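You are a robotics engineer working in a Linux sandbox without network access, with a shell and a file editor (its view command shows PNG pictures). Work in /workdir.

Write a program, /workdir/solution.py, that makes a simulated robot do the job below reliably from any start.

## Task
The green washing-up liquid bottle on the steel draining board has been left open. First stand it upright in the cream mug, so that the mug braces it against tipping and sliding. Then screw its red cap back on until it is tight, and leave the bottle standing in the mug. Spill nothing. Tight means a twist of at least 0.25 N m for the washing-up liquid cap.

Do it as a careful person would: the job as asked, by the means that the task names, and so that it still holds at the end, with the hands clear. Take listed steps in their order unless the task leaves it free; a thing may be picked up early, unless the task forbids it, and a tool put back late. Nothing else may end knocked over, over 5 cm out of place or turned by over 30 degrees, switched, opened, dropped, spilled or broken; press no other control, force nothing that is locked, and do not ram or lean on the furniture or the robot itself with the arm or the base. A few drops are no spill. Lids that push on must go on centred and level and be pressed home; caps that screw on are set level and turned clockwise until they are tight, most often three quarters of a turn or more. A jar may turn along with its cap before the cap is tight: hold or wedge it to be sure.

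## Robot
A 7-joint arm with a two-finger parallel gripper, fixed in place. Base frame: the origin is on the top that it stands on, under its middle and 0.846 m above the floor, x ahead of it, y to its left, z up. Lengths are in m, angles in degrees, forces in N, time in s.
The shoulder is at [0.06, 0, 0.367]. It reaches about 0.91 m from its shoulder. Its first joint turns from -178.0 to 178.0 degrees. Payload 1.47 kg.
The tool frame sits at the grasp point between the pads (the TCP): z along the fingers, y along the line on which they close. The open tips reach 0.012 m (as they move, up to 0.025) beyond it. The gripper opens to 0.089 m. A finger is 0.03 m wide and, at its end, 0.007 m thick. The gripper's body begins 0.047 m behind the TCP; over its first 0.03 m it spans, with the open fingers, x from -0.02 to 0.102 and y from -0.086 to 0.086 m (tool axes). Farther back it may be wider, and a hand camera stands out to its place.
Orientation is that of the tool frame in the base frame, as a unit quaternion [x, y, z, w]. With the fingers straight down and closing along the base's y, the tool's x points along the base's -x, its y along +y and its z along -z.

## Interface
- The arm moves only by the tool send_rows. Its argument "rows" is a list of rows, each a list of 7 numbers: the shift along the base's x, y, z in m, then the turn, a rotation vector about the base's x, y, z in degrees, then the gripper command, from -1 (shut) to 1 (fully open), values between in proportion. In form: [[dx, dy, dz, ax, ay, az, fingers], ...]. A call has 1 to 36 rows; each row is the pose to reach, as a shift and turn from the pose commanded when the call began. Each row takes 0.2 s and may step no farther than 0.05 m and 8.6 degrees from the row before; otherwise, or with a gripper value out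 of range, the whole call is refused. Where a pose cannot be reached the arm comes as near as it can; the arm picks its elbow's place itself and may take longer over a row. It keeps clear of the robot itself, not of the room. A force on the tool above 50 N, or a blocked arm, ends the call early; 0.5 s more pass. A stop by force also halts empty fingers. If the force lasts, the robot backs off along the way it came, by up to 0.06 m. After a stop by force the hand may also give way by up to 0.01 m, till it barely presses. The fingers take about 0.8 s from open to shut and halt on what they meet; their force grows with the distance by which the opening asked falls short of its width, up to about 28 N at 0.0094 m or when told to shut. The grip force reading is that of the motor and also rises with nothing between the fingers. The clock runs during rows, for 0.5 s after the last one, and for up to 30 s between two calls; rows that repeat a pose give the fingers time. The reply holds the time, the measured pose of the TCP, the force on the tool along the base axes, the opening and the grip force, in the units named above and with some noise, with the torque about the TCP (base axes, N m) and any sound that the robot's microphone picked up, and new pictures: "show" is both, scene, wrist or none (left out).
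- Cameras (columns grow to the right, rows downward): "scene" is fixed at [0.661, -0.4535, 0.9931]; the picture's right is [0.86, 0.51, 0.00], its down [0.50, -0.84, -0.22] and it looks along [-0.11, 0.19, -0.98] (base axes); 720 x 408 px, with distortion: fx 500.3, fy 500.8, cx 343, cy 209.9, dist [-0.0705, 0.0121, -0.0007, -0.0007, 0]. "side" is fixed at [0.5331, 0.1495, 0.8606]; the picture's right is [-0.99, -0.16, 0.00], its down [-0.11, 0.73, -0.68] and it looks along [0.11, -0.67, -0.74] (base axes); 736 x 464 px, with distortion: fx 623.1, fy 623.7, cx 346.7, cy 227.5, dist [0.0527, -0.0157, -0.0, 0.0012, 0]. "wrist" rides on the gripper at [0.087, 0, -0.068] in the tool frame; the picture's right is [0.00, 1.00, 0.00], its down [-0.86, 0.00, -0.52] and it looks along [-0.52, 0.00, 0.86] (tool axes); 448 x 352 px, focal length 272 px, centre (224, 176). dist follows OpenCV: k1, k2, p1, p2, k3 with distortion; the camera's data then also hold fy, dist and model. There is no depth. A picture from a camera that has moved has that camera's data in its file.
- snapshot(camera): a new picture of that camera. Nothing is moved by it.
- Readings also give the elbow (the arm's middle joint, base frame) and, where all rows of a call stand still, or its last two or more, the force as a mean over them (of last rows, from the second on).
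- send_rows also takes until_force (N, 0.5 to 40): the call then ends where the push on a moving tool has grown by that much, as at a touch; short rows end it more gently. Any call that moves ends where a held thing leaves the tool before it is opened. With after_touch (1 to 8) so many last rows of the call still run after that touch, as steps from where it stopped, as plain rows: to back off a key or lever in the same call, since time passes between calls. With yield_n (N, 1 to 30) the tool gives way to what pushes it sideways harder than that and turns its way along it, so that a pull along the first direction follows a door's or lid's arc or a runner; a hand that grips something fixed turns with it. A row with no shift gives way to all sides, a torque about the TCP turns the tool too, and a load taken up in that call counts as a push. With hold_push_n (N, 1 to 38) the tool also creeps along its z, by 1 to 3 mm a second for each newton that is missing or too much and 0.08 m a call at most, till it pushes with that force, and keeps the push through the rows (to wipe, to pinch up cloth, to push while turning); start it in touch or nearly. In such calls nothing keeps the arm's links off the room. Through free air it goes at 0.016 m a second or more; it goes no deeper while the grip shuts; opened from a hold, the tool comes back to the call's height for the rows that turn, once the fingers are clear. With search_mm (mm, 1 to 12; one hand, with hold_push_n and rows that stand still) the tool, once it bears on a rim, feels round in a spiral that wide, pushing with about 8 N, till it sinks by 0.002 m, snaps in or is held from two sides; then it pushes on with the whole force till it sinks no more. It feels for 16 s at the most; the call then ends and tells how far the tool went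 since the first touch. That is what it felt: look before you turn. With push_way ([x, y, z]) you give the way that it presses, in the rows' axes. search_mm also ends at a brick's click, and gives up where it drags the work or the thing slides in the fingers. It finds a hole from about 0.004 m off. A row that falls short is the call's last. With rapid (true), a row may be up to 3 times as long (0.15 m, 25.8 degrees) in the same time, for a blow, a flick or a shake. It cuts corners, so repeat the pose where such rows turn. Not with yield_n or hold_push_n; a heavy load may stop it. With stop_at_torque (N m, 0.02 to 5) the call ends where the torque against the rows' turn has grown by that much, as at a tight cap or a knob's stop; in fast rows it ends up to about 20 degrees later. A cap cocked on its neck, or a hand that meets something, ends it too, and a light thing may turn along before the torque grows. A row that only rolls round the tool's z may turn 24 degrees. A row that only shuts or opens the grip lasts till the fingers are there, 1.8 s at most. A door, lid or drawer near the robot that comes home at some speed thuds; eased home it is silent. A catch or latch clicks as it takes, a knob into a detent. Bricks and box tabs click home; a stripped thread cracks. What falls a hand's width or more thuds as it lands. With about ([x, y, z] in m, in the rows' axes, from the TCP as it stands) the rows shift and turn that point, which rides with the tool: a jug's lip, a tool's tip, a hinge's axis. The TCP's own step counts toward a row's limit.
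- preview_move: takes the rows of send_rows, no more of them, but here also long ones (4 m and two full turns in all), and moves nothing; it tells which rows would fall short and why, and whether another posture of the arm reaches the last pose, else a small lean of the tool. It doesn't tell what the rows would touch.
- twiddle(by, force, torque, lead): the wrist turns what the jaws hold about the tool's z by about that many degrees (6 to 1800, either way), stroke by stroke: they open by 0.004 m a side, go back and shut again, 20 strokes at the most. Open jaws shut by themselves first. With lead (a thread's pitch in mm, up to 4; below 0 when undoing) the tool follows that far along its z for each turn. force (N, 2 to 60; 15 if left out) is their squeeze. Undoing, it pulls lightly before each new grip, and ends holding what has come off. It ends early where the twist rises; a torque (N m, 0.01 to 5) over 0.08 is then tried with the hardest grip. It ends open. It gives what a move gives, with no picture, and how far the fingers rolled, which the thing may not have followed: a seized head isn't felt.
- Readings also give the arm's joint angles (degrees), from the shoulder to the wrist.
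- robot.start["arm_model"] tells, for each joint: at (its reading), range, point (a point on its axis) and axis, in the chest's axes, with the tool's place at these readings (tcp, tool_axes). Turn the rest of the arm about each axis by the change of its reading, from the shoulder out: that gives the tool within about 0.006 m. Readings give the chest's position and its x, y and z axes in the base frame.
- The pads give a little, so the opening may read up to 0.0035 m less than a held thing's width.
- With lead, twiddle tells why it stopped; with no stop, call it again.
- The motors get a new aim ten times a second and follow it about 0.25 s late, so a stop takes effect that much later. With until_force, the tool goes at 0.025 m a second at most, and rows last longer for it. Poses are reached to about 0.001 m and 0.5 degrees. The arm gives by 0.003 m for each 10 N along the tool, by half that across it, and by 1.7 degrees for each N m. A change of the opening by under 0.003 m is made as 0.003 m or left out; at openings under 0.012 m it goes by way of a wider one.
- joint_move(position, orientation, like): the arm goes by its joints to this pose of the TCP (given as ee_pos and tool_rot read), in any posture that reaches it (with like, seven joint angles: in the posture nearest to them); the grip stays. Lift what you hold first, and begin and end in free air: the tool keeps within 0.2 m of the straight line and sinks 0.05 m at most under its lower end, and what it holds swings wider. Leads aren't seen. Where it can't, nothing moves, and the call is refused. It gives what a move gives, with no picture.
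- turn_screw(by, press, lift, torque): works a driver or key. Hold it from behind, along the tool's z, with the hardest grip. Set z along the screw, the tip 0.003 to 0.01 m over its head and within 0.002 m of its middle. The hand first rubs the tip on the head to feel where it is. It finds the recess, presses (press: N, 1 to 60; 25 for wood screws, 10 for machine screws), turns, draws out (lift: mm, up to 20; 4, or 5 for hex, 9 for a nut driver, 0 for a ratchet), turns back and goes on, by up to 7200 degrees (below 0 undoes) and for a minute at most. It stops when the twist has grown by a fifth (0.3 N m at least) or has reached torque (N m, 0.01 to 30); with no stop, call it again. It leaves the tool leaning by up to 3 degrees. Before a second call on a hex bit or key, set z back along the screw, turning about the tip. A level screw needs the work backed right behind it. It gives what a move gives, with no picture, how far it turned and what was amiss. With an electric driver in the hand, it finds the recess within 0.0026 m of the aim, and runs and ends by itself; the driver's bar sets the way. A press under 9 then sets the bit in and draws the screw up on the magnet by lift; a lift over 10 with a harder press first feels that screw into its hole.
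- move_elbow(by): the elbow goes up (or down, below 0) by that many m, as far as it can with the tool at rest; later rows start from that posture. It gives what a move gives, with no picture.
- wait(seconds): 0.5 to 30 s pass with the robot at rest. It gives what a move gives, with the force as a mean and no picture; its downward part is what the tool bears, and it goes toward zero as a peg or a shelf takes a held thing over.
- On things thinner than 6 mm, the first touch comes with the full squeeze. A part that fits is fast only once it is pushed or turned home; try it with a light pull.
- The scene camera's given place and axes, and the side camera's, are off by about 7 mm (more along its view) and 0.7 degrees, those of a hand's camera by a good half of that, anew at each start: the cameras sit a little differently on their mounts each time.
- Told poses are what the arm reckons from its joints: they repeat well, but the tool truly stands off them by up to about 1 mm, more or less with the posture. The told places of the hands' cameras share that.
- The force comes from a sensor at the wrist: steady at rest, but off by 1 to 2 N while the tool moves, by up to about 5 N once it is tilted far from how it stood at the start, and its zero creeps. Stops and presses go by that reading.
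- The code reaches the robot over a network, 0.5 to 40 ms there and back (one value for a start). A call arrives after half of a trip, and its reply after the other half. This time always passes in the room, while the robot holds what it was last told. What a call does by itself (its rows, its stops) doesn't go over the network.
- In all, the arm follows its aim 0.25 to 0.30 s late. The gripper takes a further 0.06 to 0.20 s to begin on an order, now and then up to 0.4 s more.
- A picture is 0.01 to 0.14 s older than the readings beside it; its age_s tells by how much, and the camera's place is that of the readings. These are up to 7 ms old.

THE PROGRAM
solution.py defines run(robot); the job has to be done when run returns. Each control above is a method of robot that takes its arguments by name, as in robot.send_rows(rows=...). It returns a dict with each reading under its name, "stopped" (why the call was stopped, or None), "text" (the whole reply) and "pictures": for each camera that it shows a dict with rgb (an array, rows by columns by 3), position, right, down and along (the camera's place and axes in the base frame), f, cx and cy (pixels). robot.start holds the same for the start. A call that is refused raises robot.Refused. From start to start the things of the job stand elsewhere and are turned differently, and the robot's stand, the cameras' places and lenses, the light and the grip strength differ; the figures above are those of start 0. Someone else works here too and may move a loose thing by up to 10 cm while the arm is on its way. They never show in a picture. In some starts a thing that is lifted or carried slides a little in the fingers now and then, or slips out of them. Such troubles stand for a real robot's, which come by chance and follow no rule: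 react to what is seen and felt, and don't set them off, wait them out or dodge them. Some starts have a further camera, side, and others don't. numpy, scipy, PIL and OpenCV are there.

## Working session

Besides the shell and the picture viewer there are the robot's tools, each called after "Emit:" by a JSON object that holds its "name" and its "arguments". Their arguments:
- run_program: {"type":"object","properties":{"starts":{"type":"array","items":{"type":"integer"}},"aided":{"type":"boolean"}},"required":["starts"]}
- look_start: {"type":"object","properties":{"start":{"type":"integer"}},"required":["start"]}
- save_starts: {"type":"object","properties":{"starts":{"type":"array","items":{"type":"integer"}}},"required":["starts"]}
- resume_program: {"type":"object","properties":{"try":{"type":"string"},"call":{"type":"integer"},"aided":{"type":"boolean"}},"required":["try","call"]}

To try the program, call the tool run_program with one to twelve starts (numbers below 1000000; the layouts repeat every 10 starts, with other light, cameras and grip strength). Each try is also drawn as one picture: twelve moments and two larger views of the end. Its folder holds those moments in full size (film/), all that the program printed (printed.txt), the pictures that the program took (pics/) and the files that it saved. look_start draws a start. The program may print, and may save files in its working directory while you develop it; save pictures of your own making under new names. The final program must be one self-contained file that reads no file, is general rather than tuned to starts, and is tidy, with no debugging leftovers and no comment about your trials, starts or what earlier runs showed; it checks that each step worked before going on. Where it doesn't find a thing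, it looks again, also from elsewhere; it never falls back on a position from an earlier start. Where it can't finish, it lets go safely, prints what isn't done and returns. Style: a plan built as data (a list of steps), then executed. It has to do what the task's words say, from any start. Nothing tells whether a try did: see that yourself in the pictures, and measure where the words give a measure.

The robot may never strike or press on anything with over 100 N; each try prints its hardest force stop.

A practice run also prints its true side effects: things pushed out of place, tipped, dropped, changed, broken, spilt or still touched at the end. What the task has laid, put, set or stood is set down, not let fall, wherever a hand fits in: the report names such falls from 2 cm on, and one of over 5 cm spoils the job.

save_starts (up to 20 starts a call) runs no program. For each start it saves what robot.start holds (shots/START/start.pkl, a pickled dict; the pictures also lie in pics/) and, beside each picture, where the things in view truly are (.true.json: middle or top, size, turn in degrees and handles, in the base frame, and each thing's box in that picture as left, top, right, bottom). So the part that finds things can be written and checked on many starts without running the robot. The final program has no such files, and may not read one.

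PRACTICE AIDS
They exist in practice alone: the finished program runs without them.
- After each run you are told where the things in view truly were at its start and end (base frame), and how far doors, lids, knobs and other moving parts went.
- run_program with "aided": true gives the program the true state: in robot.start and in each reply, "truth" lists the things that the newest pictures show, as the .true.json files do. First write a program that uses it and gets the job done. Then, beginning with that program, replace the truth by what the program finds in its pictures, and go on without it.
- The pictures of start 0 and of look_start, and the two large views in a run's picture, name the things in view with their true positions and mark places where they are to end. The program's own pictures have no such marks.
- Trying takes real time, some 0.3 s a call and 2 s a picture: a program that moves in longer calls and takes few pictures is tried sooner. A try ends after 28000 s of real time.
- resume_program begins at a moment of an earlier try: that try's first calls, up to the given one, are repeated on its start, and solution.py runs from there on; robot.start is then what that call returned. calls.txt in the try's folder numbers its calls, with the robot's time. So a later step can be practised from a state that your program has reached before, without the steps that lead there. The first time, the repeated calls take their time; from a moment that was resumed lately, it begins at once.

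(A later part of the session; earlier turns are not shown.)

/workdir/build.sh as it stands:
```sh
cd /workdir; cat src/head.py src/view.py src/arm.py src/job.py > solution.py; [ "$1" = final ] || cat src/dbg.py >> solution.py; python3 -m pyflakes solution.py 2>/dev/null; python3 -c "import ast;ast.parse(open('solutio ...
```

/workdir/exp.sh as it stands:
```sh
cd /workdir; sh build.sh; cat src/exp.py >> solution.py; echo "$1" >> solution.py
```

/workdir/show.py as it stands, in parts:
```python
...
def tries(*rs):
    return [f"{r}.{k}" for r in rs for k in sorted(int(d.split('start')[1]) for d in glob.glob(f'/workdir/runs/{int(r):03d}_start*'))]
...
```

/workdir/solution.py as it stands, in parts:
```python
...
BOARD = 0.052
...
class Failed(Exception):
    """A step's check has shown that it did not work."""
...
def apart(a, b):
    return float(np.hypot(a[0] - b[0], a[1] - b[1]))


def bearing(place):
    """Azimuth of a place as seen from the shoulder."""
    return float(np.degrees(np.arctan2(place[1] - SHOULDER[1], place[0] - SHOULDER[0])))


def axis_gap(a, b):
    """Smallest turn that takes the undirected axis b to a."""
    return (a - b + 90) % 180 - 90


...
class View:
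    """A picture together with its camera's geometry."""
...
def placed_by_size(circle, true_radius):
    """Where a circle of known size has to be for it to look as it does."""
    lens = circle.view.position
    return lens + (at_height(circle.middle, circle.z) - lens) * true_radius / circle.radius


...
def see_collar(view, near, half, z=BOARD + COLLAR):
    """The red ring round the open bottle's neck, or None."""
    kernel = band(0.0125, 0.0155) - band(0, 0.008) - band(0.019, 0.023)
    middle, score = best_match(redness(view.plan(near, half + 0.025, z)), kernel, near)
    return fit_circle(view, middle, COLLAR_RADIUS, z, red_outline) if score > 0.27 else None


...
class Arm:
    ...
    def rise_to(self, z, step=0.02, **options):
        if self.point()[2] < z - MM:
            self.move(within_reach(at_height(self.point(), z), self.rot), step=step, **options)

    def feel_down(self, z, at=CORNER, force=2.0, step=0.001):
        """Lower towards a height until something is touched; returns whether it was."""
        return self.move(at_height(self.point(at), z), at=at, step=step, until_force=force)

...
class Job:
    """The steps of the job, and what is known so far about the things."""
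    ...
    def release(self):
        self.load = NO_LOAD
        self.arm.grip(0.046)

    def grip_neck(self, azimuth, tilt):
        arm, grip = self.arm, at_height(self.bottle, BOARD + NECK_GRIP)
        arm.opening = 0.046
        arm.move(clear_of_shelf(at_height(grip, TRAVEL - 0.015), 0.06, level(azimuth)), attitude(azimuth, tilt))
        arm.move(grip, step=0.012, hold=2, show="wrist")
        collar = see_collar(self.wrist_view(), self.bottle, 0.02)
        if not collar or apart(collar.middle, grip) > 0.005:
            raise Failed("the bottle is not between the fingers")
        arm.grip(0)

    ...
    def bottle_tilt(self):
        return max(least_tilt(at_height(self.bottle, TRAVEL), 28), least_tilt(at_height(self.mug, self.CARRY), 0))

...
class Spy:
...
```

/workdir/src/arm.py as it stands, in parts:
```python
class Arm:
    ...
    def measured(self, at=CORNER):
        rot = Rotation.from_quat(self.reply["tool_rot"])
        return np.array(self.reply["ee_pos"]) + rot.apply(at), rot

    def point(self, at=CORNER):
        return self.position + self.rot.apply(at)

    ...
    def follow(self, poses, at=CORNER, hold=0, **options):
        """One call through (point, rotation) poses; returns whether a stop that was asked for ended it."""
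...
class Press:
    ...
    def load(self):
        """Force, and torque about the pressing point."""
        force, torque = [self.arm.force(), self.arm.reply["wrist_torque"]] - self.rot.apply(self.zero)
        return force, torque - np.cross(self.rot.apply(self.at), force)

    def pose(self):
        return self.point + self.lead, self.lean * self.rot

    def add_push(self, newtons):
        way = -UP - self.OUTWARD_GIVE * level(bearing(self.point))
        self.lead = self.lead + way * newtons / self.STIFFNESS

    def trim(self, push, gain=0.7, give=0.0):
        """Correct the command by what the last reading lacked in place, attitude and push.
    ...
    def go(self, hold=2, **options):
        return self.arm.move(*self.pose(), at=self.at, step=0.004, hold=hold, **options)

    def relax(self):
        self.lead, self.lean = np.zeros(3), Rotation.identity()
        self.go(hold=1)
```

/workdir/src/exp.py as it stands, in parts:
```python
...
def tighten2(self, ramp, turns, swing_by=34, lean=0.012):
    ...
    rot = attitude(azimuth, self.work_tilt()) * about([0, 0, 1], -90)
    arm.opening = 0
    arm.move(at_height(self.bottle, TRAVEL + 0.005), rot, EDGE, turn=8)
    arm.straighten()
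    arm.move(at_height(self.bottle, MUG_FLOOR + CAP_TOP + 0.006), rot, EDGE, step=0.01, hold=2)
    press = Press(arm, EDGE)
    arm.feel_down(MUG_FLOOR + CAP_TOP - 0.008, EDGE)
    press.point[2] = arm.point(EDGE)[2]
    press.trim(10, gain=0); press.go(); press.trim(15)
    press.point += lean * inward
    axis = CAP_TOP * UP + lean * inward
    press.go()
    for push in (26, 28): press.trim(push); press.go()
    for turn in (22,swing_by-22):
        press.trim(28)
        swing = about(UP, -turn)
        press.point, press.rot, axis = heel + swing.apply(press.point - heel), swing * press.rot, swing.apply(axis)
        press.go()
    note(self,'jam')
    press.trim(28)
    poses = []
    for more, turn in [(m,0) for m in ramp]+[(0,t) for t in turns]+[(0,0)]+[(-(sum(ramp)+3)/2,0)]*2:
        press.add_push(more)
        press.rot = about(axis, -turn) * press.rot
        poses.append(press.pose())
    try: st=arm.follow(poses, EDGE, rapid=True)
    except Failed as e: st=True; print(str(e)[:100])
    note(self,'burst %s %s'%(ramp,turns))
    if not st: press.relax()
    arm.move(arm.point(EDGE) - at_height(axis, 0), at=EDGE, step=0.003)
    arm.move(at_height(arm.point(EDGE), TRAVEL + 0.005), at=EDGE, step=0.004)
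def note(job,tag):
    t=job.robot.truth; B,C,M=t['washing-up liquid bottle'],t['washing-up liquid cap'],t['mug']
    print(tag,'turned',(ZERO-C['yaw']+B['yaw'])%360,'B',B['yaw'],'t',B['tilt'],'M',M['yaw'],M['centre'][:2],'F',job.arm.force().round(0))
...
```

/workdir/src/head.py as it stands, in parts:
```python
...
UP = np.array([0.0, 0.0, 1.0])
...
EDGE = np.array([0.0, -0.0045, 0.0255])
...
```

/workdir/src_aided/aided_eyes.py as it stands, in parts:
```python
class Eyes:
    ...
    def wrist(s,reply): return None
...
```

```bash
cd /workdir && for d in $(ls -d runs/0[3-9]* | tail -14); do echo $d; cut -c1-200 $d/printed.txt | head -8; done
```

```text
runs/033_start22
burst 0.103 stopped in row 7: the torque grew by the
The bottle stands in the mug with its cap tight.
runs/033_start23
burst -0.022 
Could not tighten the cap: the wrist did not feel the full twist
burst 0.115 
Could not tighten the cap: the wrist did not feel the full twist
Not done: tighten the cap; leave the bottle upright and take the hand away
runs/033_start24
burst 0.115 stopped in row 5: the torque grew by the
The bottle stands in the mug with its cap tight.
runs/033_start25
burst 0.109 stopped in row 4: the torque grew by the
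The bottle stands in the mug with its cap tight.
runs/033_start26
Could not pick up the bottle: stopped in row 5: the held thing left the tool; the commanded pose is now the measured one
Could not pick up the bottle: stopped in row 5: the held thing left the tool; the commanded pose is now the measured one
Could not pick up the bottle: stopped in row 6: the held thing left the tool; the commanded pose is now the measured one
Could not stand the bottle in the mug: the bottle did not reach the mug's floor
Could not let go as planned: stopped in row 5: the held thing left the tool; the commanded pose is now the measured one
Could not pick up the bottle: the bottle is not between the fingers
burst 0.096 stopped in row 5: the torque grew by the
The bottle stands in the mug with its cap tight.
runs/033_start27
Could not pick up the bottle: stopped in row 6: the held thing left the tool; the commanded pose is now the measured one
burst 0.151 stopped in row 5: the torque grew by the
The bottle stands in the mug with its cap tight.
runs/033_start28
burst 0.107 stopped in row 5: the torque grew by the
The bottle stands in the mug with its cap tight.
runs/033_start29
burst 0.113 stopped in row 5: the torque grew by the
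The bottle stands in the mug with its cap tight.
runs/034_start23
jam turned 254.0 B -13.0 t 4 M 166.0 [0.62, -0.237] F [ 1. -0. 27.]
burst (7, 6, 0) (24, 24) turned 270.0 B -28.0 t 4 M 156.0 [0.62, -0.239] F [ 2. -1. 28.]
jam turned 271.0 B -19.0 t 3 M 155.0 [0.62, -0.239] F [ 1. -1. 28.]
stopped in row 5: the force on the tool passed its limit at 56 N (the readings are from after the st
burst (8, 8, 0) (24, 24) turned 270.0 B -25.0 t 1 M 153.0 [0.62, -0.239] F [1. 0. 2.]
jam turned 270.0 B -21.0 t 2 M 153.0 [0.62, -0.239] F [ 2. -1. 28.]
stopped in row 5: the force on the tool passed its limit at 61 N (the readings are from after the st
burst (9, 9, 0) (25, 25) turned 271.0 B -26.0 t 0 M 146.0 [0.622, -0.24] F [2. 0. 4.]
runs/035_start25
jam turned 254.0 B 177.0 t 3 M -45.0 [0.837, -0.183] F [ 1. -0. 27.]
burst (7, 6, 0) (24, 24) turned 270.0 B 165.0 t 3 M -51.0 [0.836, -0.186] F [ 1. -0. 27.]
jam turned 270.0 B 177.0 t 3 M -51.0 [0.836, -0.187] F [ 1.  0. 27.]
burst (8, 8, 0) (24, 24) turned 270.0 B 151.0 t 3 M -68.0 [0.832, -0.196] F [ 0. -0. 28.]
jam turned 270.0 B 171.0 t 3 M -68.0 [0.832, -0.196] F [ 1.  0. 27.]
stopped in row 6: the force on the tool passed its limit at 52 N (the readings are from after the st
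burst (9, 9, 0) (25, 25) turned 270.0 B 150.0 t 2 M -91.0 [0.826, -0.206] F [1. 3. 3.]
runs/036_start20
jam turned 253.0 B -8.0 t 3 M -152.0 [0.684, -0.256] F [ 1.  1. 27.]
burst (7, 6, 0) (24, 24) turned 268.0 B -29.0 t 3 M -163.0 [0.684, -0.257] F [ 1. -1. 28.]
jam turned 269.0 B -8.0 t 3 M -163.0 [0.684, -0.258] F [ 1.  1. 27.]
burst (7, 6, 0) (16, 16) turned 269.0 B -14.0 t 3 M -166.0 [0.684, -0.258] F [ 1.  1. 28.]
runs/037_start22
jam turned 253.0 B -3.0 t 3 M -179.0 [0.774, -0.207] F [ 1.  1. 27.]
burst (7, 6, 0) (24, 24) turned 267.0 B -25.0 t 2 M 170.0 [0.775, -0.208] F [ 1. -0. 27.]
jam turned 266.0 B -7.0 t 3 M 170.0 [0.775, -0.208] F [ 1.  1. 27.]
burst (7, 6, 0) (16, 16) turned 267.0 B -17.0 t 2 M 163.0 [0.776, -0.209] F [ 1.  0. 27.]
runs/038_start27
jam turned 253.0 B 166.0 t 3 M 74.0 [0.653, -0.257] F [ 2. -0. 27.]
stopped in row 7: the force on the tool passed its limit at 53 N (the readings are from after the st
burst (7, 6, 0) (24, 24) turned 270.0 B 152.0 t 2 M 67.0 [0.655, -0.261] F [ 0. -0.  4.]
jam turned 269.0 B 163.0 t 3 M 67.0 [0.655, -0.261] F [ 2. -0. 28.]
burst (7, 6, 0) (16, 16) turned 270.0 B 151.0 t 2 M 59.0 [0.657, -0.266] F [ 2. -1. 30.]
runs/039_start28
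jam turned 254.0 B 174.0 t 4 M 31.0 [0.733, -0.171] F [ 2.  0. 28.]
burst (7, 6, 0) (24, 24) turned 270.0 B 161.0 t 4 M 22.0 [0.735, -0.177] F [ 2. -1. 30.]
jam turned 270.0 B 177.0 t 2 M 22.0 [0.735, -0.177] F [ 2.  1. 27.]
burst (7, 6, 0) (16, 16) turned 271.0 B 170.0 t 2 M 17.0 [0.736, -0.18] F [ 2. -0. 27.]
```

```bash
cd /workdir && python3 - <<'E'
import re
s=open('src/exp.py').read()
s=s.replace("""    for push in (26, 28): press.trim(push); press.go()
""","""    say('15')
    for push in (26, 28): press.trim(push); press.go(); say(push)
""").replace("""    press.trim(10, gain=0); press.go(); press.trim(15)
""","""    def say(tag): print('  ',tag,'sink %.1f'%((arm.measured(EDGE)[0][2]-arm.point(EDGE)[2])*1000),'F',press.load()[0].round(1),'T',press.load()[1].round(3),'Taxis %.3f'%(press.load()[1]@axis/np.linalg.norm(axis)),(arm.reply['stopped'] or '')[:70])
    axis=UP
    press.trim(10, gain=0); press.go(); say(10); press.trim(15)
""").replace("""        press.go()
    note(self,'jam')""","""        press.go(); say('swing')
    note(self,'jam')""").replace("+[(0,0)]+[(-(sum(ramp)+3)/2,0)]*2:",":").replace("""    note(self,'burst""","""    say('burst')
    note(self,'burst""").replace("""    if not st: press.relax()
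""","""    if not st:
        try:
            press.add_push(-20); arm.follow([press.pose()],EDGE); say('back'); press.relax(); say('relaxed')
        except Failed as e: print(e)
""")
open('src/exp2.py','w').write(s)
E
sed 's/exp.py/exp2.py/' exp.sh > exp2.sh; sh exp2.sh "ROUNDS=[((7,6,0),(24,24))]"
```

```text
858 solution.py
```

Emit:
{"name": "resume_program", "arguments": {"try": "033_start20", "call": 87, "aided": true}}

```text
start 20: the program ran to its end; ended at 200 s after 18 calls; force stops 0; side effects: none; picture: runs/040_start20/film.png
truly, at the start (base frame, m): washing-up liquid bottle middle [0.733, -0.46, 0.143], turned -173.0 degrees; china mug top [0.7, -0.247, 0.059], turned -152.0 degrees
truly, at the end (base frame, m): washing-up liquid bottle middle [0.697, -0.262, 0.15], turned -28.0 degrees; china mug top [0.701, -0.252, 0.059], turned -164.0 degrees; washing-up liquid cap middle [0.697, -0.262, 0.237], turned 99.0 degrees; mug middle [0.684, -0.257, 0.099], turned -164.0 degrees
   10 sink 8.1 F [ 0.2 -0.5  9.2] T [ 0.03  -0.038  0.005] Taxis 0.005 
   15 sink 14.3 F [ 0.8  0.5 15.7] T [ 0.01   0.003 -0.002] Taxis -0.003 
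   26 sink 24.4 F [ 1.3  1.  25.8] T [ 0.103  0.021 -0.005] Taxis -0.012 
   28 sink 26.6 F [ 1.4  0.6 28.1] T [ 0.047  0.003 -0.012] Taxis -0.015 
   swing sink 26.2 F [ 1.4 -0.6 25.7] T [ 0.095 -0.054  0.074] Taxis 0.067 
   swing sink 28.4 F [ 1.5  0.1 26.9] T [ 0.127 -0.087  0.125] Taxis 0.115 
jam turned 252.0 B -8.0 t 3 M -152.0 [0.684, -0.256] F [ 1.  1. 27.]
stopped in row 5: the arm was blocked (hand on something outside); the commanded pose is now the mea
   burst sink 0.0 F [-0.6 -0.4  3.8] T [ 0.031 -0.067  0.087] Taxis 0.084 stopped in row 5: the arm was blocked (hand on something outside); the
burst (7, 6, 0) (24, 24) turned 268.0 B -28.0 t 2 M -164.0 [0.684, -0.257] F [-0.  0.  4.]
```

Emit:
{"name": "resume_program", "arguments": {"try": "033_start22", "call": 79, "aided": true}}

```text
start 22: the program ran to its end; ended at 195 s after 19 calls; force stops 0; side effects: none; picture: runs/041_start22/film.png
truly, at the start (base frame, m): washing-up liquid bottle middle [0.614, -0.235, 0.143], turned 144.0 degrees; china mug top [0.792, -0.206, 0.059], turned -179.0 degrees
truly, at the end (base frame, m): washing-up liquid bottle middle [0.789, -0.22, 0.15], turned -24.0 degrees; china mug top [0.793, -0.211, 0.059], turned 171.0 degrees; washing-up liquid cap middle [0.789, -0.22, 0.237], turned 104.0 degrees; mug middle [0.775, -0.208, 0.099], turned 171.0 degrees; cold tap spout middle [1.16, -0.192, 0.273], turned to 0.0 degrees (shut 0.0, open 60.0); cold tap lever middle [1.159, -0.284, 0.109], turned to -0.0 degrees (shut 0.0, open 60.0)
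truly, parts that move: cold tap spout turns from 0 (shut) to 60 (open) degrees: 0 at the start, 0 to 0 on the way, 0 at the end; cold tap lever turns from 0 (shut) to 60 (open) degrees: -0 at the start, -0 to -0 on the way, -0 at the end
   10 sink 8.1 F [0.8 0.1 7.8] T [0.005 0.015 0.001] Taxis 0.001 
   15 sink 15.3 F [ 0.7  0.6 15.3] T [ 0.01  -0.005 -0.023] Taxis -0.024 
   26 sink 25.8 F [ 1.1  0.8 24.2] T [-0.008 -0.02  -0.013] Taxis -0.012 
   28 sink 29.7 F [ 1.3  1.1 27.7] T [ 0.072 -0.006 -0.026] Taxis -0.030 
   swing sink 30.1 F [ 1.3  0.3 26.3] T [ 0.081 -0.023  0.017] Taxis 0.012 
   swing sink 31.7 F [ 1.2  0.6 26.3] T [ 0.08  -0.05   0.142] Taxis 0.136 
jam turned 253.0 B -3.0 t 3 M -179.0 [0.774, -0.207] F [ 1.  1. 27.]
stopped in row 5: the arm was blocked (hand on something outside); the commanded pose is now the mea
   burst sink 0.0 F [-0.5  0.3  2.8] T [-0.061 -0.073  0.039] Taxis 0.041 stopped in row 5: the arm was blocked (hand on something outside); the
burst (7, 6, 0) (24, 24) turned 267.0 B -23.0 t 2 M 171.0 [0.775, -0.208] F [-0.  0.  3.]
```

Emit:
{"name": "resume_program", "arguments": {"try": "033_start23", "call": 88, "aided": true}}

```text
start 23: the program ran to its end; ended at 200 s after 18 calls; force stops 0; side effects: none; picture: runs/042_start23/film.png
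truly, at the start (base frame, m): washing-up liquid bottle middle [0.811, -0.323, 0.143], turned 90.0 degrees; china mug top [0.638, -0.242, 0.059], turned 166.0 degrees; mug middle [0.62, -0.237, 0.099], turned 166.0 degrees
truly, at the end (base frame, m): washing-up liquid bottle middle [0.631, -0.254, 0.15], turned -33.0 degrees; china mug top [0.637, -0.245, 0.059], turned 157.0 degrees; washing-up liquid cap middle [0.631, -0.254, 0.237], turned 89.0 degrees; mug middle [0.62, -0.238, 0.099], turned 157.0 degrees
   10 sink 8.1 F [ 1.1 -0.   9.5] T [0.041 0.059 0.022] Taxis 0.022 
   15 sink 13.8 F [ 1.1  0.6 18. ] T [ 0.011  0.092 -0.013] Taxis -0.015 
   26 sink 21.6 F [ 1.5  1.  28.2] T [0.14  0.069 0.014] Taxis 0.005 
   28 sink 21.3 F [ 1.5  0.7 28.6] T [ 0.067  0.034 -0.003] Taxis -0.007 
   swing sink 20.9 F [ 2.1  0.1 23.5] T [ 0.02   0.087 -0.004] Taxis -0.004 
   swing sink 25.5 F [ 2.4  0.4 25.9] T [0.045 0.083 0.099] Taxis 0.098 
jam turned 254.0 B -13.0 t 3 M 165.0 [0.62, -0.237] F [ 1. -0. 27.]
stopped in row 5: the arm was blocked (hand on something outside); the commanded pose is now the mea
   burst sink 0.0 F [ 1.5 -0.4  2.4] T [-0.081  0.236 -0.083] Taxis -0.073 stopped in row 5: the arm was blocked (hand on something outside); the
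burst (7, 6, 0) (24, 24) turned 269.0 B -33.0 t 2 M 157.0 [0.62, -0.238] F [0. 0. 3.]
```

Emit:
{"name": "resume_program", "arguments": {"try": "033_start25", "call": 82, "aided": true}}

```text
start 25: the program ran to its end; ended at 194 s after 20 calls; force stops 0; side effects: none; picture: runs/043_start25/film.png
truly, at the start (base frame, m): washing-up liquid bottle middle [0.66, -0.39, 0.143], turned 26.0 degrees; china mug top [0.824, -0.17, 0.059], turned -44.0 degrees
truly, at the end (base frame, m): washing-up liquid bottle middle [0.821, -0.184, 0.15], turned 165.0 degrees; china mug top [0.825, -0.173, 0.059], turned -51.0 degrees; washing-up liquid cap middle [0.821, -0.185, 0.237], turned 103.0 degrees; mug middle [0.836, -0.187, 0.099], turned -51.0 degrees; cold tap lever middle [1.194, -0.248, 0.109], turned to -0.0 degrees (shut 0.0, open 60.0)
truly, parts that move: cold tap lever turns from 0 (shut) to 60 (open) degrees: -0 at the start, -0 to -0 on the way, -0 at the end
   10 sink 8.2 F [1.  0.1 7.4] T [0.021 0.035 0.014] Taxis 0.014 
   15 sink 15.7 F [ 0.8  0.5 14.8] T [ 0.004  0.014 -0.002] Taxis -0.002 
   26 sink 26.9 F [ 0.8  0.6 24.7] T [ 0.004  0.123 -0.003] Taxis -0.006 
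   28 sink 30.1 F [ 1.   0.6 27.4] T [-0.01   0.118 -0.002] Taxis -0.005 
   swing sink 30.8 F [ 1.1 -0.  26.3] T [0.014 0.129 0.021] Taxis 0.020 
   swing sink 32.4 F [ 1.3  0.2 26.4] T [0.048 0.138 0.115] Taxis 0.113 
jam turned 254.0 B 177.0 t 4 M -45.0 [0.837, -0.183] F [ 1.  0. 26.]
stopped in row 5: the arm was blocked (hand on something outside); the commanded pose is now the mea
   burst sink 0.0 F [ 0.3 -0.   2.9] T [-0.034  0.06  -0.012] Taxis -0.009 stopped in row 5: the arm was blocked (hand on something outside); the
burst (7, 6, 0) (24, 24) turned 270.0 B 165.0 t 3 M -51.0 [0.836, -0.187] F [ 0. -0.  3.]
```

```bash
cd /workdir && sh build.sh && cat > t6.py <<'E'
from show import *
import solution as S, cv2
ims=[]
for n in tries(33):
    L=load(n)
    for i,e in enumerate(L):
        o=e['o']
        if (e['who'] or [''])[0]=='place_bottle' and o.get('pictures') and o['grip_force']>8 and 0.005<o['width']<0.03:
            R=Rot.from_quat(o['tool_rot']); c=np.array(o['ee_pos'])+R.apply(S.CORNER)
            v=S.View(o['pictures']['wrist']); col=S.see_collar(v,c[:2],0.02,c[2]+0.001)
            B=e['truth'].get('washing-up liquid bottle')
            print(n,i,'true collar-corner',B and round((B['centre'][2]-0.091+0.164-c[2])*1000,1),'seen',col and ((S.placed_by_size(col,S.COLLAR_RADIUS)-c)*1000).round(1), col and ((col.middle-c[:2])*1000).round(1), o['width'])
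            ims.append(o['pictures']['wrist']['rgb'])
ims=ims[:12]+[ims[0]*0]*(12-len(ims[:12]))
cv2.imwrite('v/held.png',np.vstack([np.hstack(ims[k:k+4]) for k in (0,4,8)])[...,::-1])
E
python3 t6.py; python3 show.py 33.26 10 62
```

```text
858 solution.py
33.20 21 true collar-corner -3.7 seen None None 0.0148
33.21 14 true collar-corner -0.9 seen [ 3.  -2.1  1.6] [ 3.  -2.1] 0.015
33.22 15 true collar-corner 1.2 seen None None 0.0156
33.23 21 true collar-corner 2.0 seen [-0.1  2.4  6. ] [-0.2  2.6] 0.016
33.24 22 true collar-corner 1.5 seen None None 0.0166
33.25 15 true collar-corner -3.5 seen None None 0.0148
33.26 33 true collar-corner -13.9 seen None None 0.0148
33.26 52 true collar-corner 8.4 seen None None 0.0185
33.27 26 true collar-corner 0.9 seen None None 0.0155
33.28 13 true collar-corner 1.0 seen None None 0.0155
33.29 21 true collar-corner 1.6 seen None None 0.0161
10 26 pick_bot 794,-409,240 F1.1 w15.6  B 795,-410,168 156 | M 634,-247,59 -67 | C 594,-368,60 135  
11 28 pick_bot 750,-365,239 F2.1 w0.0  B 770,-385,143 157 t1 | M 634,-247,59 -67 | C 594,-368,60 135 5: the held thing left the tool; th 
12 29 let_go 749,-364,265 F2.0 w0.0  B 771,-385,143 157 | M 634,-247,59 -67 | C 594,-368,60 135  
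13 31 turn_bot 750,-380,265 F1.3 w88.8 * B 772,-385,143 157 | M 634,-247,59 -67 | C 594,-368,60 135  
14 32 turn_bot 734,-364,265 F1.1 w88.8 * B 772,-385,143 157 | M 634,-247,59 -67 | C 594,-368,60 135  
15 34 pick_bot 770,-384,250 F1.5 w46.0  B 772,-385,143 157 | M 634,-247,59 -67 | C 594,-368,60 135  
16 35 pick_bot 770,-384,215 F1.5 w46.0 * B 772,-385,143 157 | M 634,-247,59 -67 | C 594,-368,60 135  
17 37 pick_bot 770,-384,215 F1.7 w15.2  B 772,-385,143 157 | M 634,-247,59 -67 | C 594,-368,60 135  
18 38 pick_bot 770,-384,240 F1.5 w0.0  B 771,-385,143 157 | M 634,-247,59 -67 | C 594,-368,60 135 5: the held thing left the tool; th 
19 39 let_go 770,-384,266 F1.3 w0.0  B 771,-385,143 157 | M 634,-247,59 -67 | C 594,-368,60 135  
20 41 turn_bot 733,-365,265 F1.0 w88.8 * B 771,-385,143 157 | M 634,-247,59 -67 | C 594,-368,60 135  
21 42 pick_bot 770,-385,250 F1.3 w46.0  B 771,-385,143 157 | M 634,-247,59 -67 | C 594,-368,60 135  
22 44 pick_bot 770,-384,215 F1.4 w46.0 * B 771,-385,143 157 | M 634,-247,59 -67 | C 594,-368,60 135  
23 46 pick_bot 770,-384,215 F1.5 w15.2  B 771,-385,143 157 | M 634,-247,59 -67 | C 594,-368,60 135  
24 47 pick_bot 770,-384,241 F1.4 w0.0  B 770,-384,143 157 | M 634,-247,59 -67 | C 594,-368,60 135 6: the held thing left the tool; th 
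25 48 let_go 770,-384,265 F1.4 w0.0  B 770,-384,143 157 | M 634,-247,59 -67 | C 594,-368,60 135  
26 50 turn_bot 733,-364,265 F1.2 w88.8 * B 770,-384,143 157 | M 634,-247,59 -67 | C 594,-368,60 135  
27 52 pick_bot 769,-384,250 F1.5 w46.4  B 770,-384,143 157 | M 634,-247,59 -67 | C 594,-368,60 135  
28 53 pick_bot 769,-384,215 F1.6 w46.4 * B 770,-384,143 157 | M 634,-247,59 -67 | C 594,-368,60 135  
29 55 pick_bot 769,-384,215 F1.5 w15.2  B 770,-385,143 157 | M 634,-247,59 -67 | C 594,-368,60 135  
30 57 pick_bot 769,-384,240 F0.5 w14.8  B 770,-384,153 158 | M 634,-247,59 -67 | C 594,-368,60 135  
31 58 pick_bot 750,-365,239 F0.5 w14.8  B 751,-365,152 158 | M 634,-247,59 -67 | C 594,-368,60 135  
32 59 place_bo 750,-364,335 F0.3 w14.8  B 750,-364,248 158 | M 634,-247,59 -67 | C 594,-368,60 135  
33 63 place_bo 548,-207,335 F0.6 w14.8 * B 549,-207,248 158 | M 634,-247,59 -67 | C 594,-368,60 135  
34 65 place_bo 634,-246,335 F0.5 w14.8  B 635,-246,248 158 | M 634,-247,59 -67 | C 594,-368,60 135  
35 70 place_bo 634,-246,240 F1.9 w13.3  B 634,-251,151 157 t3 | M 634,-247,59 -67 | C 594,-368,60 135 22: the force on the tool changed b 
36 71 let_go 634,-245,335 F1.5 w0.0  B 627,-256,151 151 t2 | M 634,-247,59 -67 | C 594,-368,60 135 5: the held thing left the tool; th 
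37 73 turn_bot 687,-340,334 F1.5 w0.0 * B 631,-254,150 151 t1 | M 634,-247,59 -67 | C 594,-368,60 135  
38 74 turn_bot 687,-340,335 F1.5 w0.0  B 629,-255,150 151 | M 634,-247,59 -67 | C 594,-368,60 135  OOR
39 80 turn_bot 567,26,335 F1.6 w0.0 * B 629,-255,150 151 | M 634,-247,59 -67  
41 83 turn_bot 554,-222,335 F1.4 w0.0 * B 629,-255,150 151 | C 594,-368,60 135  
42 85 pick_bot 630,-255,250 F1.0 w45.6  B 629,-255,150 151 | C 594,-368,60 135  
43 86 pick_bot 629,-255,215 F1.0 w45.6 * B 629,-255,150 151 | C 594,-368,60 135  
44 88 let_go 629,-255,265 F0.9 w45.6  B 629,-255,150 151 | C 594,-368,60 135  
45 90 turn_bot 592,-238,265 F1.2 w88.8 * B 629,-255,150 151 | C 594,-368,60 135  
46 91 pick_bot 628,-255,250 F1.0 w46.4  B 629,-255,150 151 | C 594,-368,60 135  
47 93 pick_bot 628,-254,215 F1.0 w46.4 * B 629,-255,150 151 | C 594,-368,60 135  
48 95 pick_bot 628,-254,215 F1.1 w18.9  B 629,-255,150 151 | C 594,-368,60 135  
49 96 pick_bot 627,-254,240 F0.1 w18.9  B 629,-255,175 151 | C 594,-368,60 135  
50 97 pick_bot 628,-254,240 F0.1 w18.9  B 629,-256,175 151 | C 594,-368,60 135  
51 99 place_bo 628,-254,335 F0.1 w18.9  B 629,-255,270 151 | C 594,-368,60 135  
52 101 place_bo 550,-210,335 F0.1 w18.5 * B 551,-211,270 158 | M 634,-247,59 -67 | C 594,-368,60 135  
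53 102 place_bo 633,-246,334 F0.3 w18.5  B 635,-247,270 159 | M 634,-247,59 -67 | C 594,-368,60 135  
54 108 place_bo 633,-246,215 F1.6 w18.5  B 635,-247,150 159 | M 634,-247,59 -67 | C 594,-368,60 135 25: the force on the tool changed b 
55 110 place_bo 632,-246,215 F1.3 w46.0  B 635,-247,150 159 | M 634,-247,59 -67 | C 594,-368,60 135  
56 111 place_bo 632,-246,265 F1.1 w46.0  B 635,-247,150 159 | M 634,-247,59 -67 | C 594,-368,60 135  
57 112 place_bo 594,-230,265 F1.1 w88.8 * B 635,-247,150 159 | C 594,-368,60 135  
58 115 pick_cap 572,-350,265 F1.0 w88.8 * B 635,-247,150 159 | M 634,-247,59 -67 | C 594,-368,60 135  
59 116 pick_cap 592,-366,265 F1.1 w46.0  B 635,-247,150 159 | M 634,-247,59 -67 | C 594,-368,60 135  
60 118 pick_cap 592,-367,87 F1.3 w46.0 * B 635,-247,150 159 | C 594,-368,60 135  
61 120 pick_cap 590,-367,55 F1.2 w46.0  B 635,-247,150 159 | C 594,-368,60 135  
62 122 pick_cap 590,-367,55 F1.2 w29.3  B 635,-247,150 159 | C 594,-368,60 135  
```

View /workdir/v/held.png

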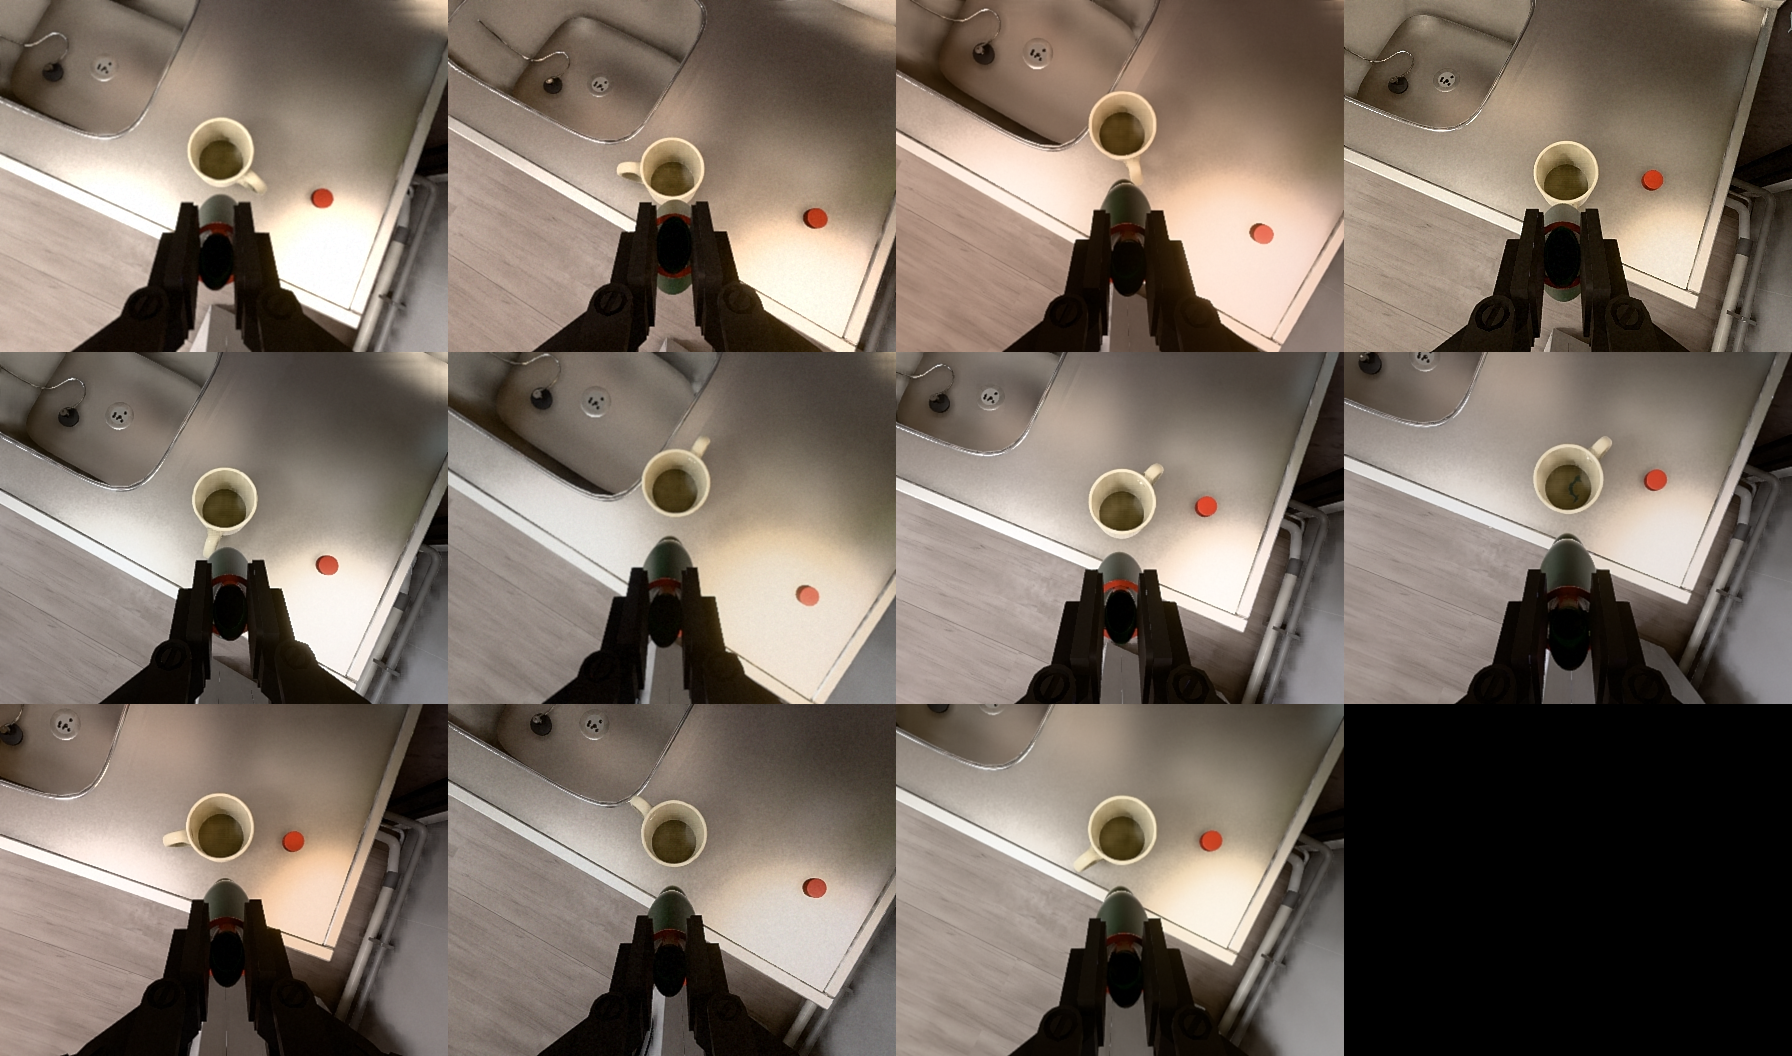

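```bash
cd /workdir && python3 summ.py 33 | cut -c1-420; for k in 0 1 2 3 4 5 6 7 8 9; do grep -i "left the tool\|could not" runs/032_start$k/printed.txt | cut -c1-150; done; python3 show.py 33.26 0 11; python3 show.py 33.27 10 27; python3 show.py 33.20 16 22;  python3 show.py 33.25 10 16
```

```text
33.20 calls 105 turned 245.0 266.0 mugturn -8.0 btilt 0 off [-5, -9] 20:B slid [0, 1, -4] t1; 99:tighten C moved [17, 9, 0] t2
33.21 calls 98 turned 247.0 263.0 mugturn 0.0 btilt 0 off [-1, -7] 
33.22 calls 96 turned 245.0 265.0 mugturn -12.0 btilt 0 off [-4, -8] 
33.23 calls 142 turned 247.0 270.0 mugturn -41.0 btilt 0 off [-6, -7] 
33.24 calls 106 turned 247.0 262.0 mugturn -1.0 btilt 0 off [-3, -6] 
33.25 calls 101 turned 250.0 257.0 mugturn -1.0 btilt 0 off [-1, -9] 15:B slid [1, 0, -5] t1
33.26 calls 135 turned 246.0 263.0 mugturn 0.0 btilt 0 off [-2, -6] 11:B DROPPED from z0.168 to [770, -385, 143] t1; 18:B DROPPED from z0.143 to [771, -385, 143] t0; 24:B DROPPED from z0.143 to [770, -384, 143] t0; 30:B slid [0, 1, -15] t0; 35:B slid [-1, -5, -2] t3; 36:B DROPPED from z0.151 to [627, -256, 151] t2
33.27 calls 111 turned 246.0 262.0 mugturn -1.0 btilt 0 off [-3, -6] 17:B DROPPED from z0.143 to [648, -501, 143] t0
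33.28 calls 95 turned 248.0 260.0 mugturn 0.0 btilt 0 off [-1, -9] 
33.29 calls 102 turned 247.0 266.0 mugturn -2.0 btilt 0 off [-2, -10] 
0 0  389,-99,436 F0.0 w88.8 * B 795,-409,143 156 | M 634,-247,59 -67  
1 4 calibrat 624,27,325 F0.0 w88.8  B 795,-409,143 156 | M 634,-247,59 -67  
2 8 calibrat 605,27,321 F0.9 w88.8  B 795,-409,143 156 | M 634,-247,59 -67  
3 11 calibrat 609,-273,265 F1.4 w88.8 * B 795,-409,143 156 | M 634,-247,59 -67 | C 594,-368,60 135  
4 14 calibrat 547,-211,315 F1.3 w88.8 * B 795,-409,143 156 | M 634,-247,59 -67 | C 594,-368,60 135  
5 17 calibrat 623,-205,265 F0.1 w88.8 * B 795,-409,143 156 | M 634,-247,59 -67 | C 594,-368,60 135  
6 19 turn_bot 754,-375,265 F1.1 w88.8 * B 795,-409,143 156 | M 634,-247,59 -67 | C 594,-368,60 135  
7 21 pick_bot 781,-404,250 F2.0 w46.4  B 795,-409,143 156 | M 634,-247,59 -67 | C 594,-368,60 135  
8 23 pick_bot 794,-409,215 F1.9 w46.4 * B 795,-409,143 156 | M 634,-247,59 -67 | C 594,-368,60 135  
9 24 pick_bot 794,-409,215 F2.0 w15.6  B 795,-410,143 156 | M 634,-247,59 -67 | C 594,-368,60 135  
10 26 pick_bot 794,-409,240 F1.1 w15.6  B 795,-410,168 156 | M 634,-247,59 -67 | C 594,-368,60 135  
11 28 pick_bot 750,-365,239 F2.1 w0.0  B 770,-385,143 157 t1 | M 634,-247,59 -67 | C 594,-368,60 135 5: the held thing left the tool; th 
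10 30 turn_bot 649,-506,216 F3.0 w15.5  B 648,-503,143 -52 t1 | M 648,-274,59 74 | C 594,-368,60 135  
11 31 turn_bot 648,-507,215 F0.0 w46.0  B 648,-501,143 -52 | M 648,-274,59 74 | C 594,-368,60 135  
12 32 turn_bot 648,-507,265 F0.3 w46.0  B 648,-501,143 -52 | M 648,-274,59 74 | C 594,-368,60 135  
13 34 turn_bot 617,-480,265 F0.1 w88.7 * B 648,-501,143 -52 | M 648,-274,59 74 | C 594,-368,60 135  
14 36 pick_bot 648,-500,250 F0.2 w46.5  B 648,-501,143 -52 | M 648,-274,59 74 | C 594,-368,60 135  
15 38 pick_bot 648,-500,215 F0.4 w46.5 * B 648,-501,143 -52 | M 648,-274,59 74 | C 594,-368,60 135  
16 39 pick_bot 648,-500,215 F0.4 w15.5  B 648,-501,143 -52 | M 648,-274,59 74 | C 594,-368,60 135  
17 41 pick_bot 648,-501,240 F-0.1 w0.0  B 648,-501,143 -52 | M 648,-274,59 74 | C 594,-368,60 135 6: the held thing left the tool; th 
18 42 let_go 648,-500,265 F0.1 w0.0  B 647,-501,143 -52 | M 648,-274,59 74 | C 594,-368,60 135  
19 43 turn_bot 617,-473,265 F0.1 w88.7 * B 647,-501,143 -52 | M 648,-274,59 74 | C 594,-368,60 135  
20 45 pick_bot 648,-501,250 F0.4 w45.5  B 647,-501,143 -52 | M 648,-274,59 74 | C 594,-368,60 135  
21 47 pick_bot 647,-501,215 F0.2 w45.5 * B 647,-501,143 -52 | M 648,-274,59 74 | C 594,-368,60 135  
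22 48 pick_bot 647,-501,215 F0.4 w15.5  B 647,-502,143 -52 | M 648,-274,59 74 | C 594,-368,60 135  
23 50 pick_bot 647,-501,240 F-0.6 w15.5  B 647,-501,168 -52 | M 648,-274,59 74 | C 594,-368,60 135  
24 51 pick_bot 630,-485,240 F-0.6 w15.5  B 630,-485,168 -52 | M 648,-274,59 74 | C 594,-368,60 135  
25 53 place_bo 630,-484,334 F-0.5 w15.5  B 630,-484,262 -52 | M 648,-274,59 74 | C 594,-368,60 135  
26 56 place_bo 566,-240,335 F-0.4 w15.5 * B 565,-240,263 -26 | M 648,-274,59 74 | C 594,-368,60 135  
27 58 place_bo 648,-273,334 F-0.8 w15.5  B 648,-273,262 -26 | M 648,-274,59 74 | C 594,-368,60 135  
16 34 pick_bot 732,-459,215 F-0.4 w45.6 * B 731,-459,143 151 | M 700,-247,59 -152 | C 594,-368,60 135  
17 35 pick_bot 731,-459,215 F-0.5 w16.0  B 731,-459,143 151 | M 700,-247,59 -152 | C 594,-368,60 135  
18 37 pick_bot 732,-459,240 F-1.4 w16.0  B 731,-459,168 151 | M 700,-247,59 -152 | C 594,-368,60 135  
19 38 pick_bot 693,-421,240 F-1.4 w16.0  B 692,-422,169 151 | M 700,-247,59 -152 | C 594,-368,60 135  
20 40 place_bo 693,-421,334 F-1.4 w14.8  B 693,-421,259 150 t1 | M 700,-247,59 -152 | C 594,-368,60 135  
21 43 place_bo 618,-214,335 F-1.4 w14.8 * B 617,-215,258 155 t1 | M 700,-247,59 -152 | C 594,-368,60 135  
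22 45 place_bo 700,-246,335 F-1.4 w14.8  B 698,-246,258 155 t1 | M 700,-247,59 -152 | C 594,-368,60 135  
10 25 pick_bot 662,-391,215 F-0.2 w17.3  B 661,-390,143 27 | M 824,-170,59 -44 | C 629,-332,60 135  
11 26 pick_bot 662,-390,240 F-1.1 w17.3  B 661,-390,168 27 | M 824,-170,59 -44 | C 629,-332,60 135  
12 27 pick_bot 662,-390,240 F-1.2 w17.3  B 660,-390,168 27 | M 824,-170,59 -44 | C 629,-332,60 135  
13 29 place_bo 662,-391,335 F-1.4 w17.3  B 660,-391,263 27 | M 824,-170,59 -44 | C 629,-332,60 135  
14 30 place_bo 662,-391,335 F-1.3 w17.3  B 661,-391,263 27 | M 824,-170,59 -44 | C 629,-332,60 135  OOR
15 33 place_bo 737,-143,334 F-1.0 w14.8 * B 737,-143,258 -16 t1 | M 824,-170,59 -44 | C 629,-332,60 135  
16 35 place_bo 825,-169,334 F-1.3 w14.8  B 826,-169,258 -16 t1 | M 824,-170,59 -44 | C 629,-332,60 135  
```

```bash
cd /workdir && grep -n "NECK_GRIP *[=,]" src_aided/*.py | head -3; sh build.sh; cat >> solution.py <<'E'
def run(robot):
    global NECK_GRIP
    spy=Spy(robot); job=Job(spy); spy.snapshot(camera='wrist'); arm=job.arm
    job.mug=np.array([.634,-.247])
    for NECK_GRIP in (0.157,0.157,0.163,0.163,0.166,0.163):
        B=spy.truth['washing-up liquid bottle']; job.bottle=np.array(B['centre'][:2])-[.0015,-.0005]; a=bearing(job.bottle)
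        job.grip_neck(a+axis_gap(B['yaw'],a),job.bottle_tilt()); w=arm.reply['width']
        try:
            arm.rise_to(BOARD + NECK_GRIP + 0.025, step=0.008, hold=6)
            print(NECK_GRIP,job.bottle_tilt(),w,arm.reply['width'],arm.reply['grip_force'],spy.truth['washing-up liquid bottle']['centre'])
            arm.feel_down(BOARD+NECK_GRIP-.002,step=.003)
        except Failed as e: print(NECK_GRIP,w,e)
        job.release()
E
```

```text
src_aided/head.py:23:BELLY, COLLAR, NECK_GRIP, THREAD, MOUTH, CAP_TOP = 0.108, 0.164, 0.163, 0.1735, 0.183, 0.186
858 solution.py
```

Emit:
{"name": "resume_program", "arguments": {"try": "033_start26", "call": 14, "aided": true}}

```text
start 26: the program crashed; ended at 35 s after 3 calls; force stops 0; side effects: none; picture: runs/044_start26/film.png
truly, at the start (base frame, m): washing-up liquid bottle middle [0.795, -0.409, 0.143], turned 156.0 degrees; china mug top [0.634, -0.247, 0.059], turned -67.0 degrees
truly, at the end (base frame, m): washing-up liquid bottle middle [0.772, -0.385, 0.143], turned 157.0 degrees; china mug top [0.634, -0.247, 0.059], turned -67.0 degrees; mug middle [0.641, -0.263, 0.099], turned -67.0 degrees; washing-up liquid cap middle [0.594, -0.368, 0.06], turned 135.0 degrees; narrow sink cloth middle [0.746, -0.718, 0.14], its own corners [[0.778, -0.741, 0.082], [0.734, -0.691, 0.08], [0.714, -0.698, 0.086], [0.761, -0.743, 0.08]], 13% lying open; artificial trailing plant middle [0.682, -0.732, 0.314], turned 135.0 degrees; cold tap spout middle [1.16, -0.192, 0.273], turned to 0.0 degrees (shut 0.0, open 60.0)
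truly, parts that move: cold tap spout turns from 0 (shut) to 60 (open) degrees: 0 at the start, 0 to 0 on the way, 0 at the end; cold tap lever turns from 0 (shut) to 60 (open) degrees: -0 at the start, -0 to -0 on the way, -0 at the end
Traceback (most recent call last):
  File "solution.py", line 865, in run
    job.grip_neck(a+axis_gap(B['yaw'],a),job.bottle_tilt()); w=arm.reply['width']
    ~~~~~~~~~~~~~^^^^^^^^^^^^^^^^^^^^^^^^^^^^^^^^^^^^^^^^^^
  File "solution.py", line 564, in grip_neck
    raise Failed("the bottle is not between the fingers")
<run_path>.Failed: the bottle is not between the fingers
```

```bash
cd /workdir && python3 - <<'E'
s=open('solution.py').read()
s=s.replace("""        if not collar or apart(collar.middle, grip) > 0.005:
            raise Failed("the bottle is not between the fingers")
""","""        print('collar',collar and apart(collar.middle, grip))
""")
open('solution.py','w').write(s)
E
```

```text
(no output)
```

Emit:
{"name": "resume_program", "arguments": {"try": "033_start26", "call": 14, "aided": true}}

```text
start 26: the program ran to its end; ended at 99 s after 37 calls; force stops 0; side effects: none; picture: runs/045_start26/film.png
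truly, at the start (base frame, m): washing-up liquid bottle middle [0.795, -0.409, 0.143], turned 156.0 degrees; china mug top [0.634, -0.247, 0.059], turned -67.0 degrees
truly, at the end (base frame, m): washing-up liquid bottle middle [0.775, -0.387, 0.143], turned 157.0 degrees; china mug top [0.634, -0.247, 0.059], turned -67.0 degrees; mug middle [0.641, -0.263, 0.099], turned -67.0 degrees; washing-up liquid cap middle [0.594, -0.368, 0.06], turned 135.0 degrees; narrow sink cloth middle [0.746, -0.718, 0.14], its own corners [[0.778, -0.741, 0.082], [0.734, -0.691, 0.08], [0.714, -0.698, 0.086], [0.761, -0.743, 0.08]], 13% lying open; artificial trailing plant middle [0.682, -0.732, 0.314], turned 135.0 degrees; cold tap spout middle [1.16, -0.192, 0.273], turned to 0.0 degrees (shut 0.0, open 60.0)
truly, parts that move: cold tap spout turns from 0 (shut) to 60 (open) degrees: 0 at the start, 0 to 0 on the way, 0 at the end
collar 0.005779065199882554
0.157 38 0.0179 0.0179 27.1 [0.772, -0.385, 0.169]
collar 0.005135070994491716
0.157 38 0.0175 0.0175 26.5 [0.772, -0.385, 0.168]
collar 0.005658589436272568
0.163 38 0.0148 0.0148 26.7 [0.773, -0.385, 0.168]
collar 0.004974534402143019
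0.163 38 0.0152 0.0152 27.0 [0.773, -0.386, 0.168]
collar 0.004928326209337086
0.166 38 0.0148 0.0148 27.3 [0.774, -0.386, 0.168]
collar 0.0046310876351065705
0.163 38 0.0152 0.0152 27.2 [0.774, -0.386, 0.168]
```

```bash
cd /workdir && python3 - <<'E'
from show import *
import cv2,glob
L=load('33.26'); ims=[]
for i in (33,41,43,45,47,52,57):
    ims.append(L[i]['o']['pictures']['wrist']['rgb'][...,::-1])
ims.append(cv2.imread(sorted(glob.glob('runs/045_start26/pics/*wrist.png'))[-1]))
cv2.imwrite('v/held.png',np.vstack([np.hstack(ims[k:k+4]) for k in (0,4)]))
E
```

```text
(no output)
```

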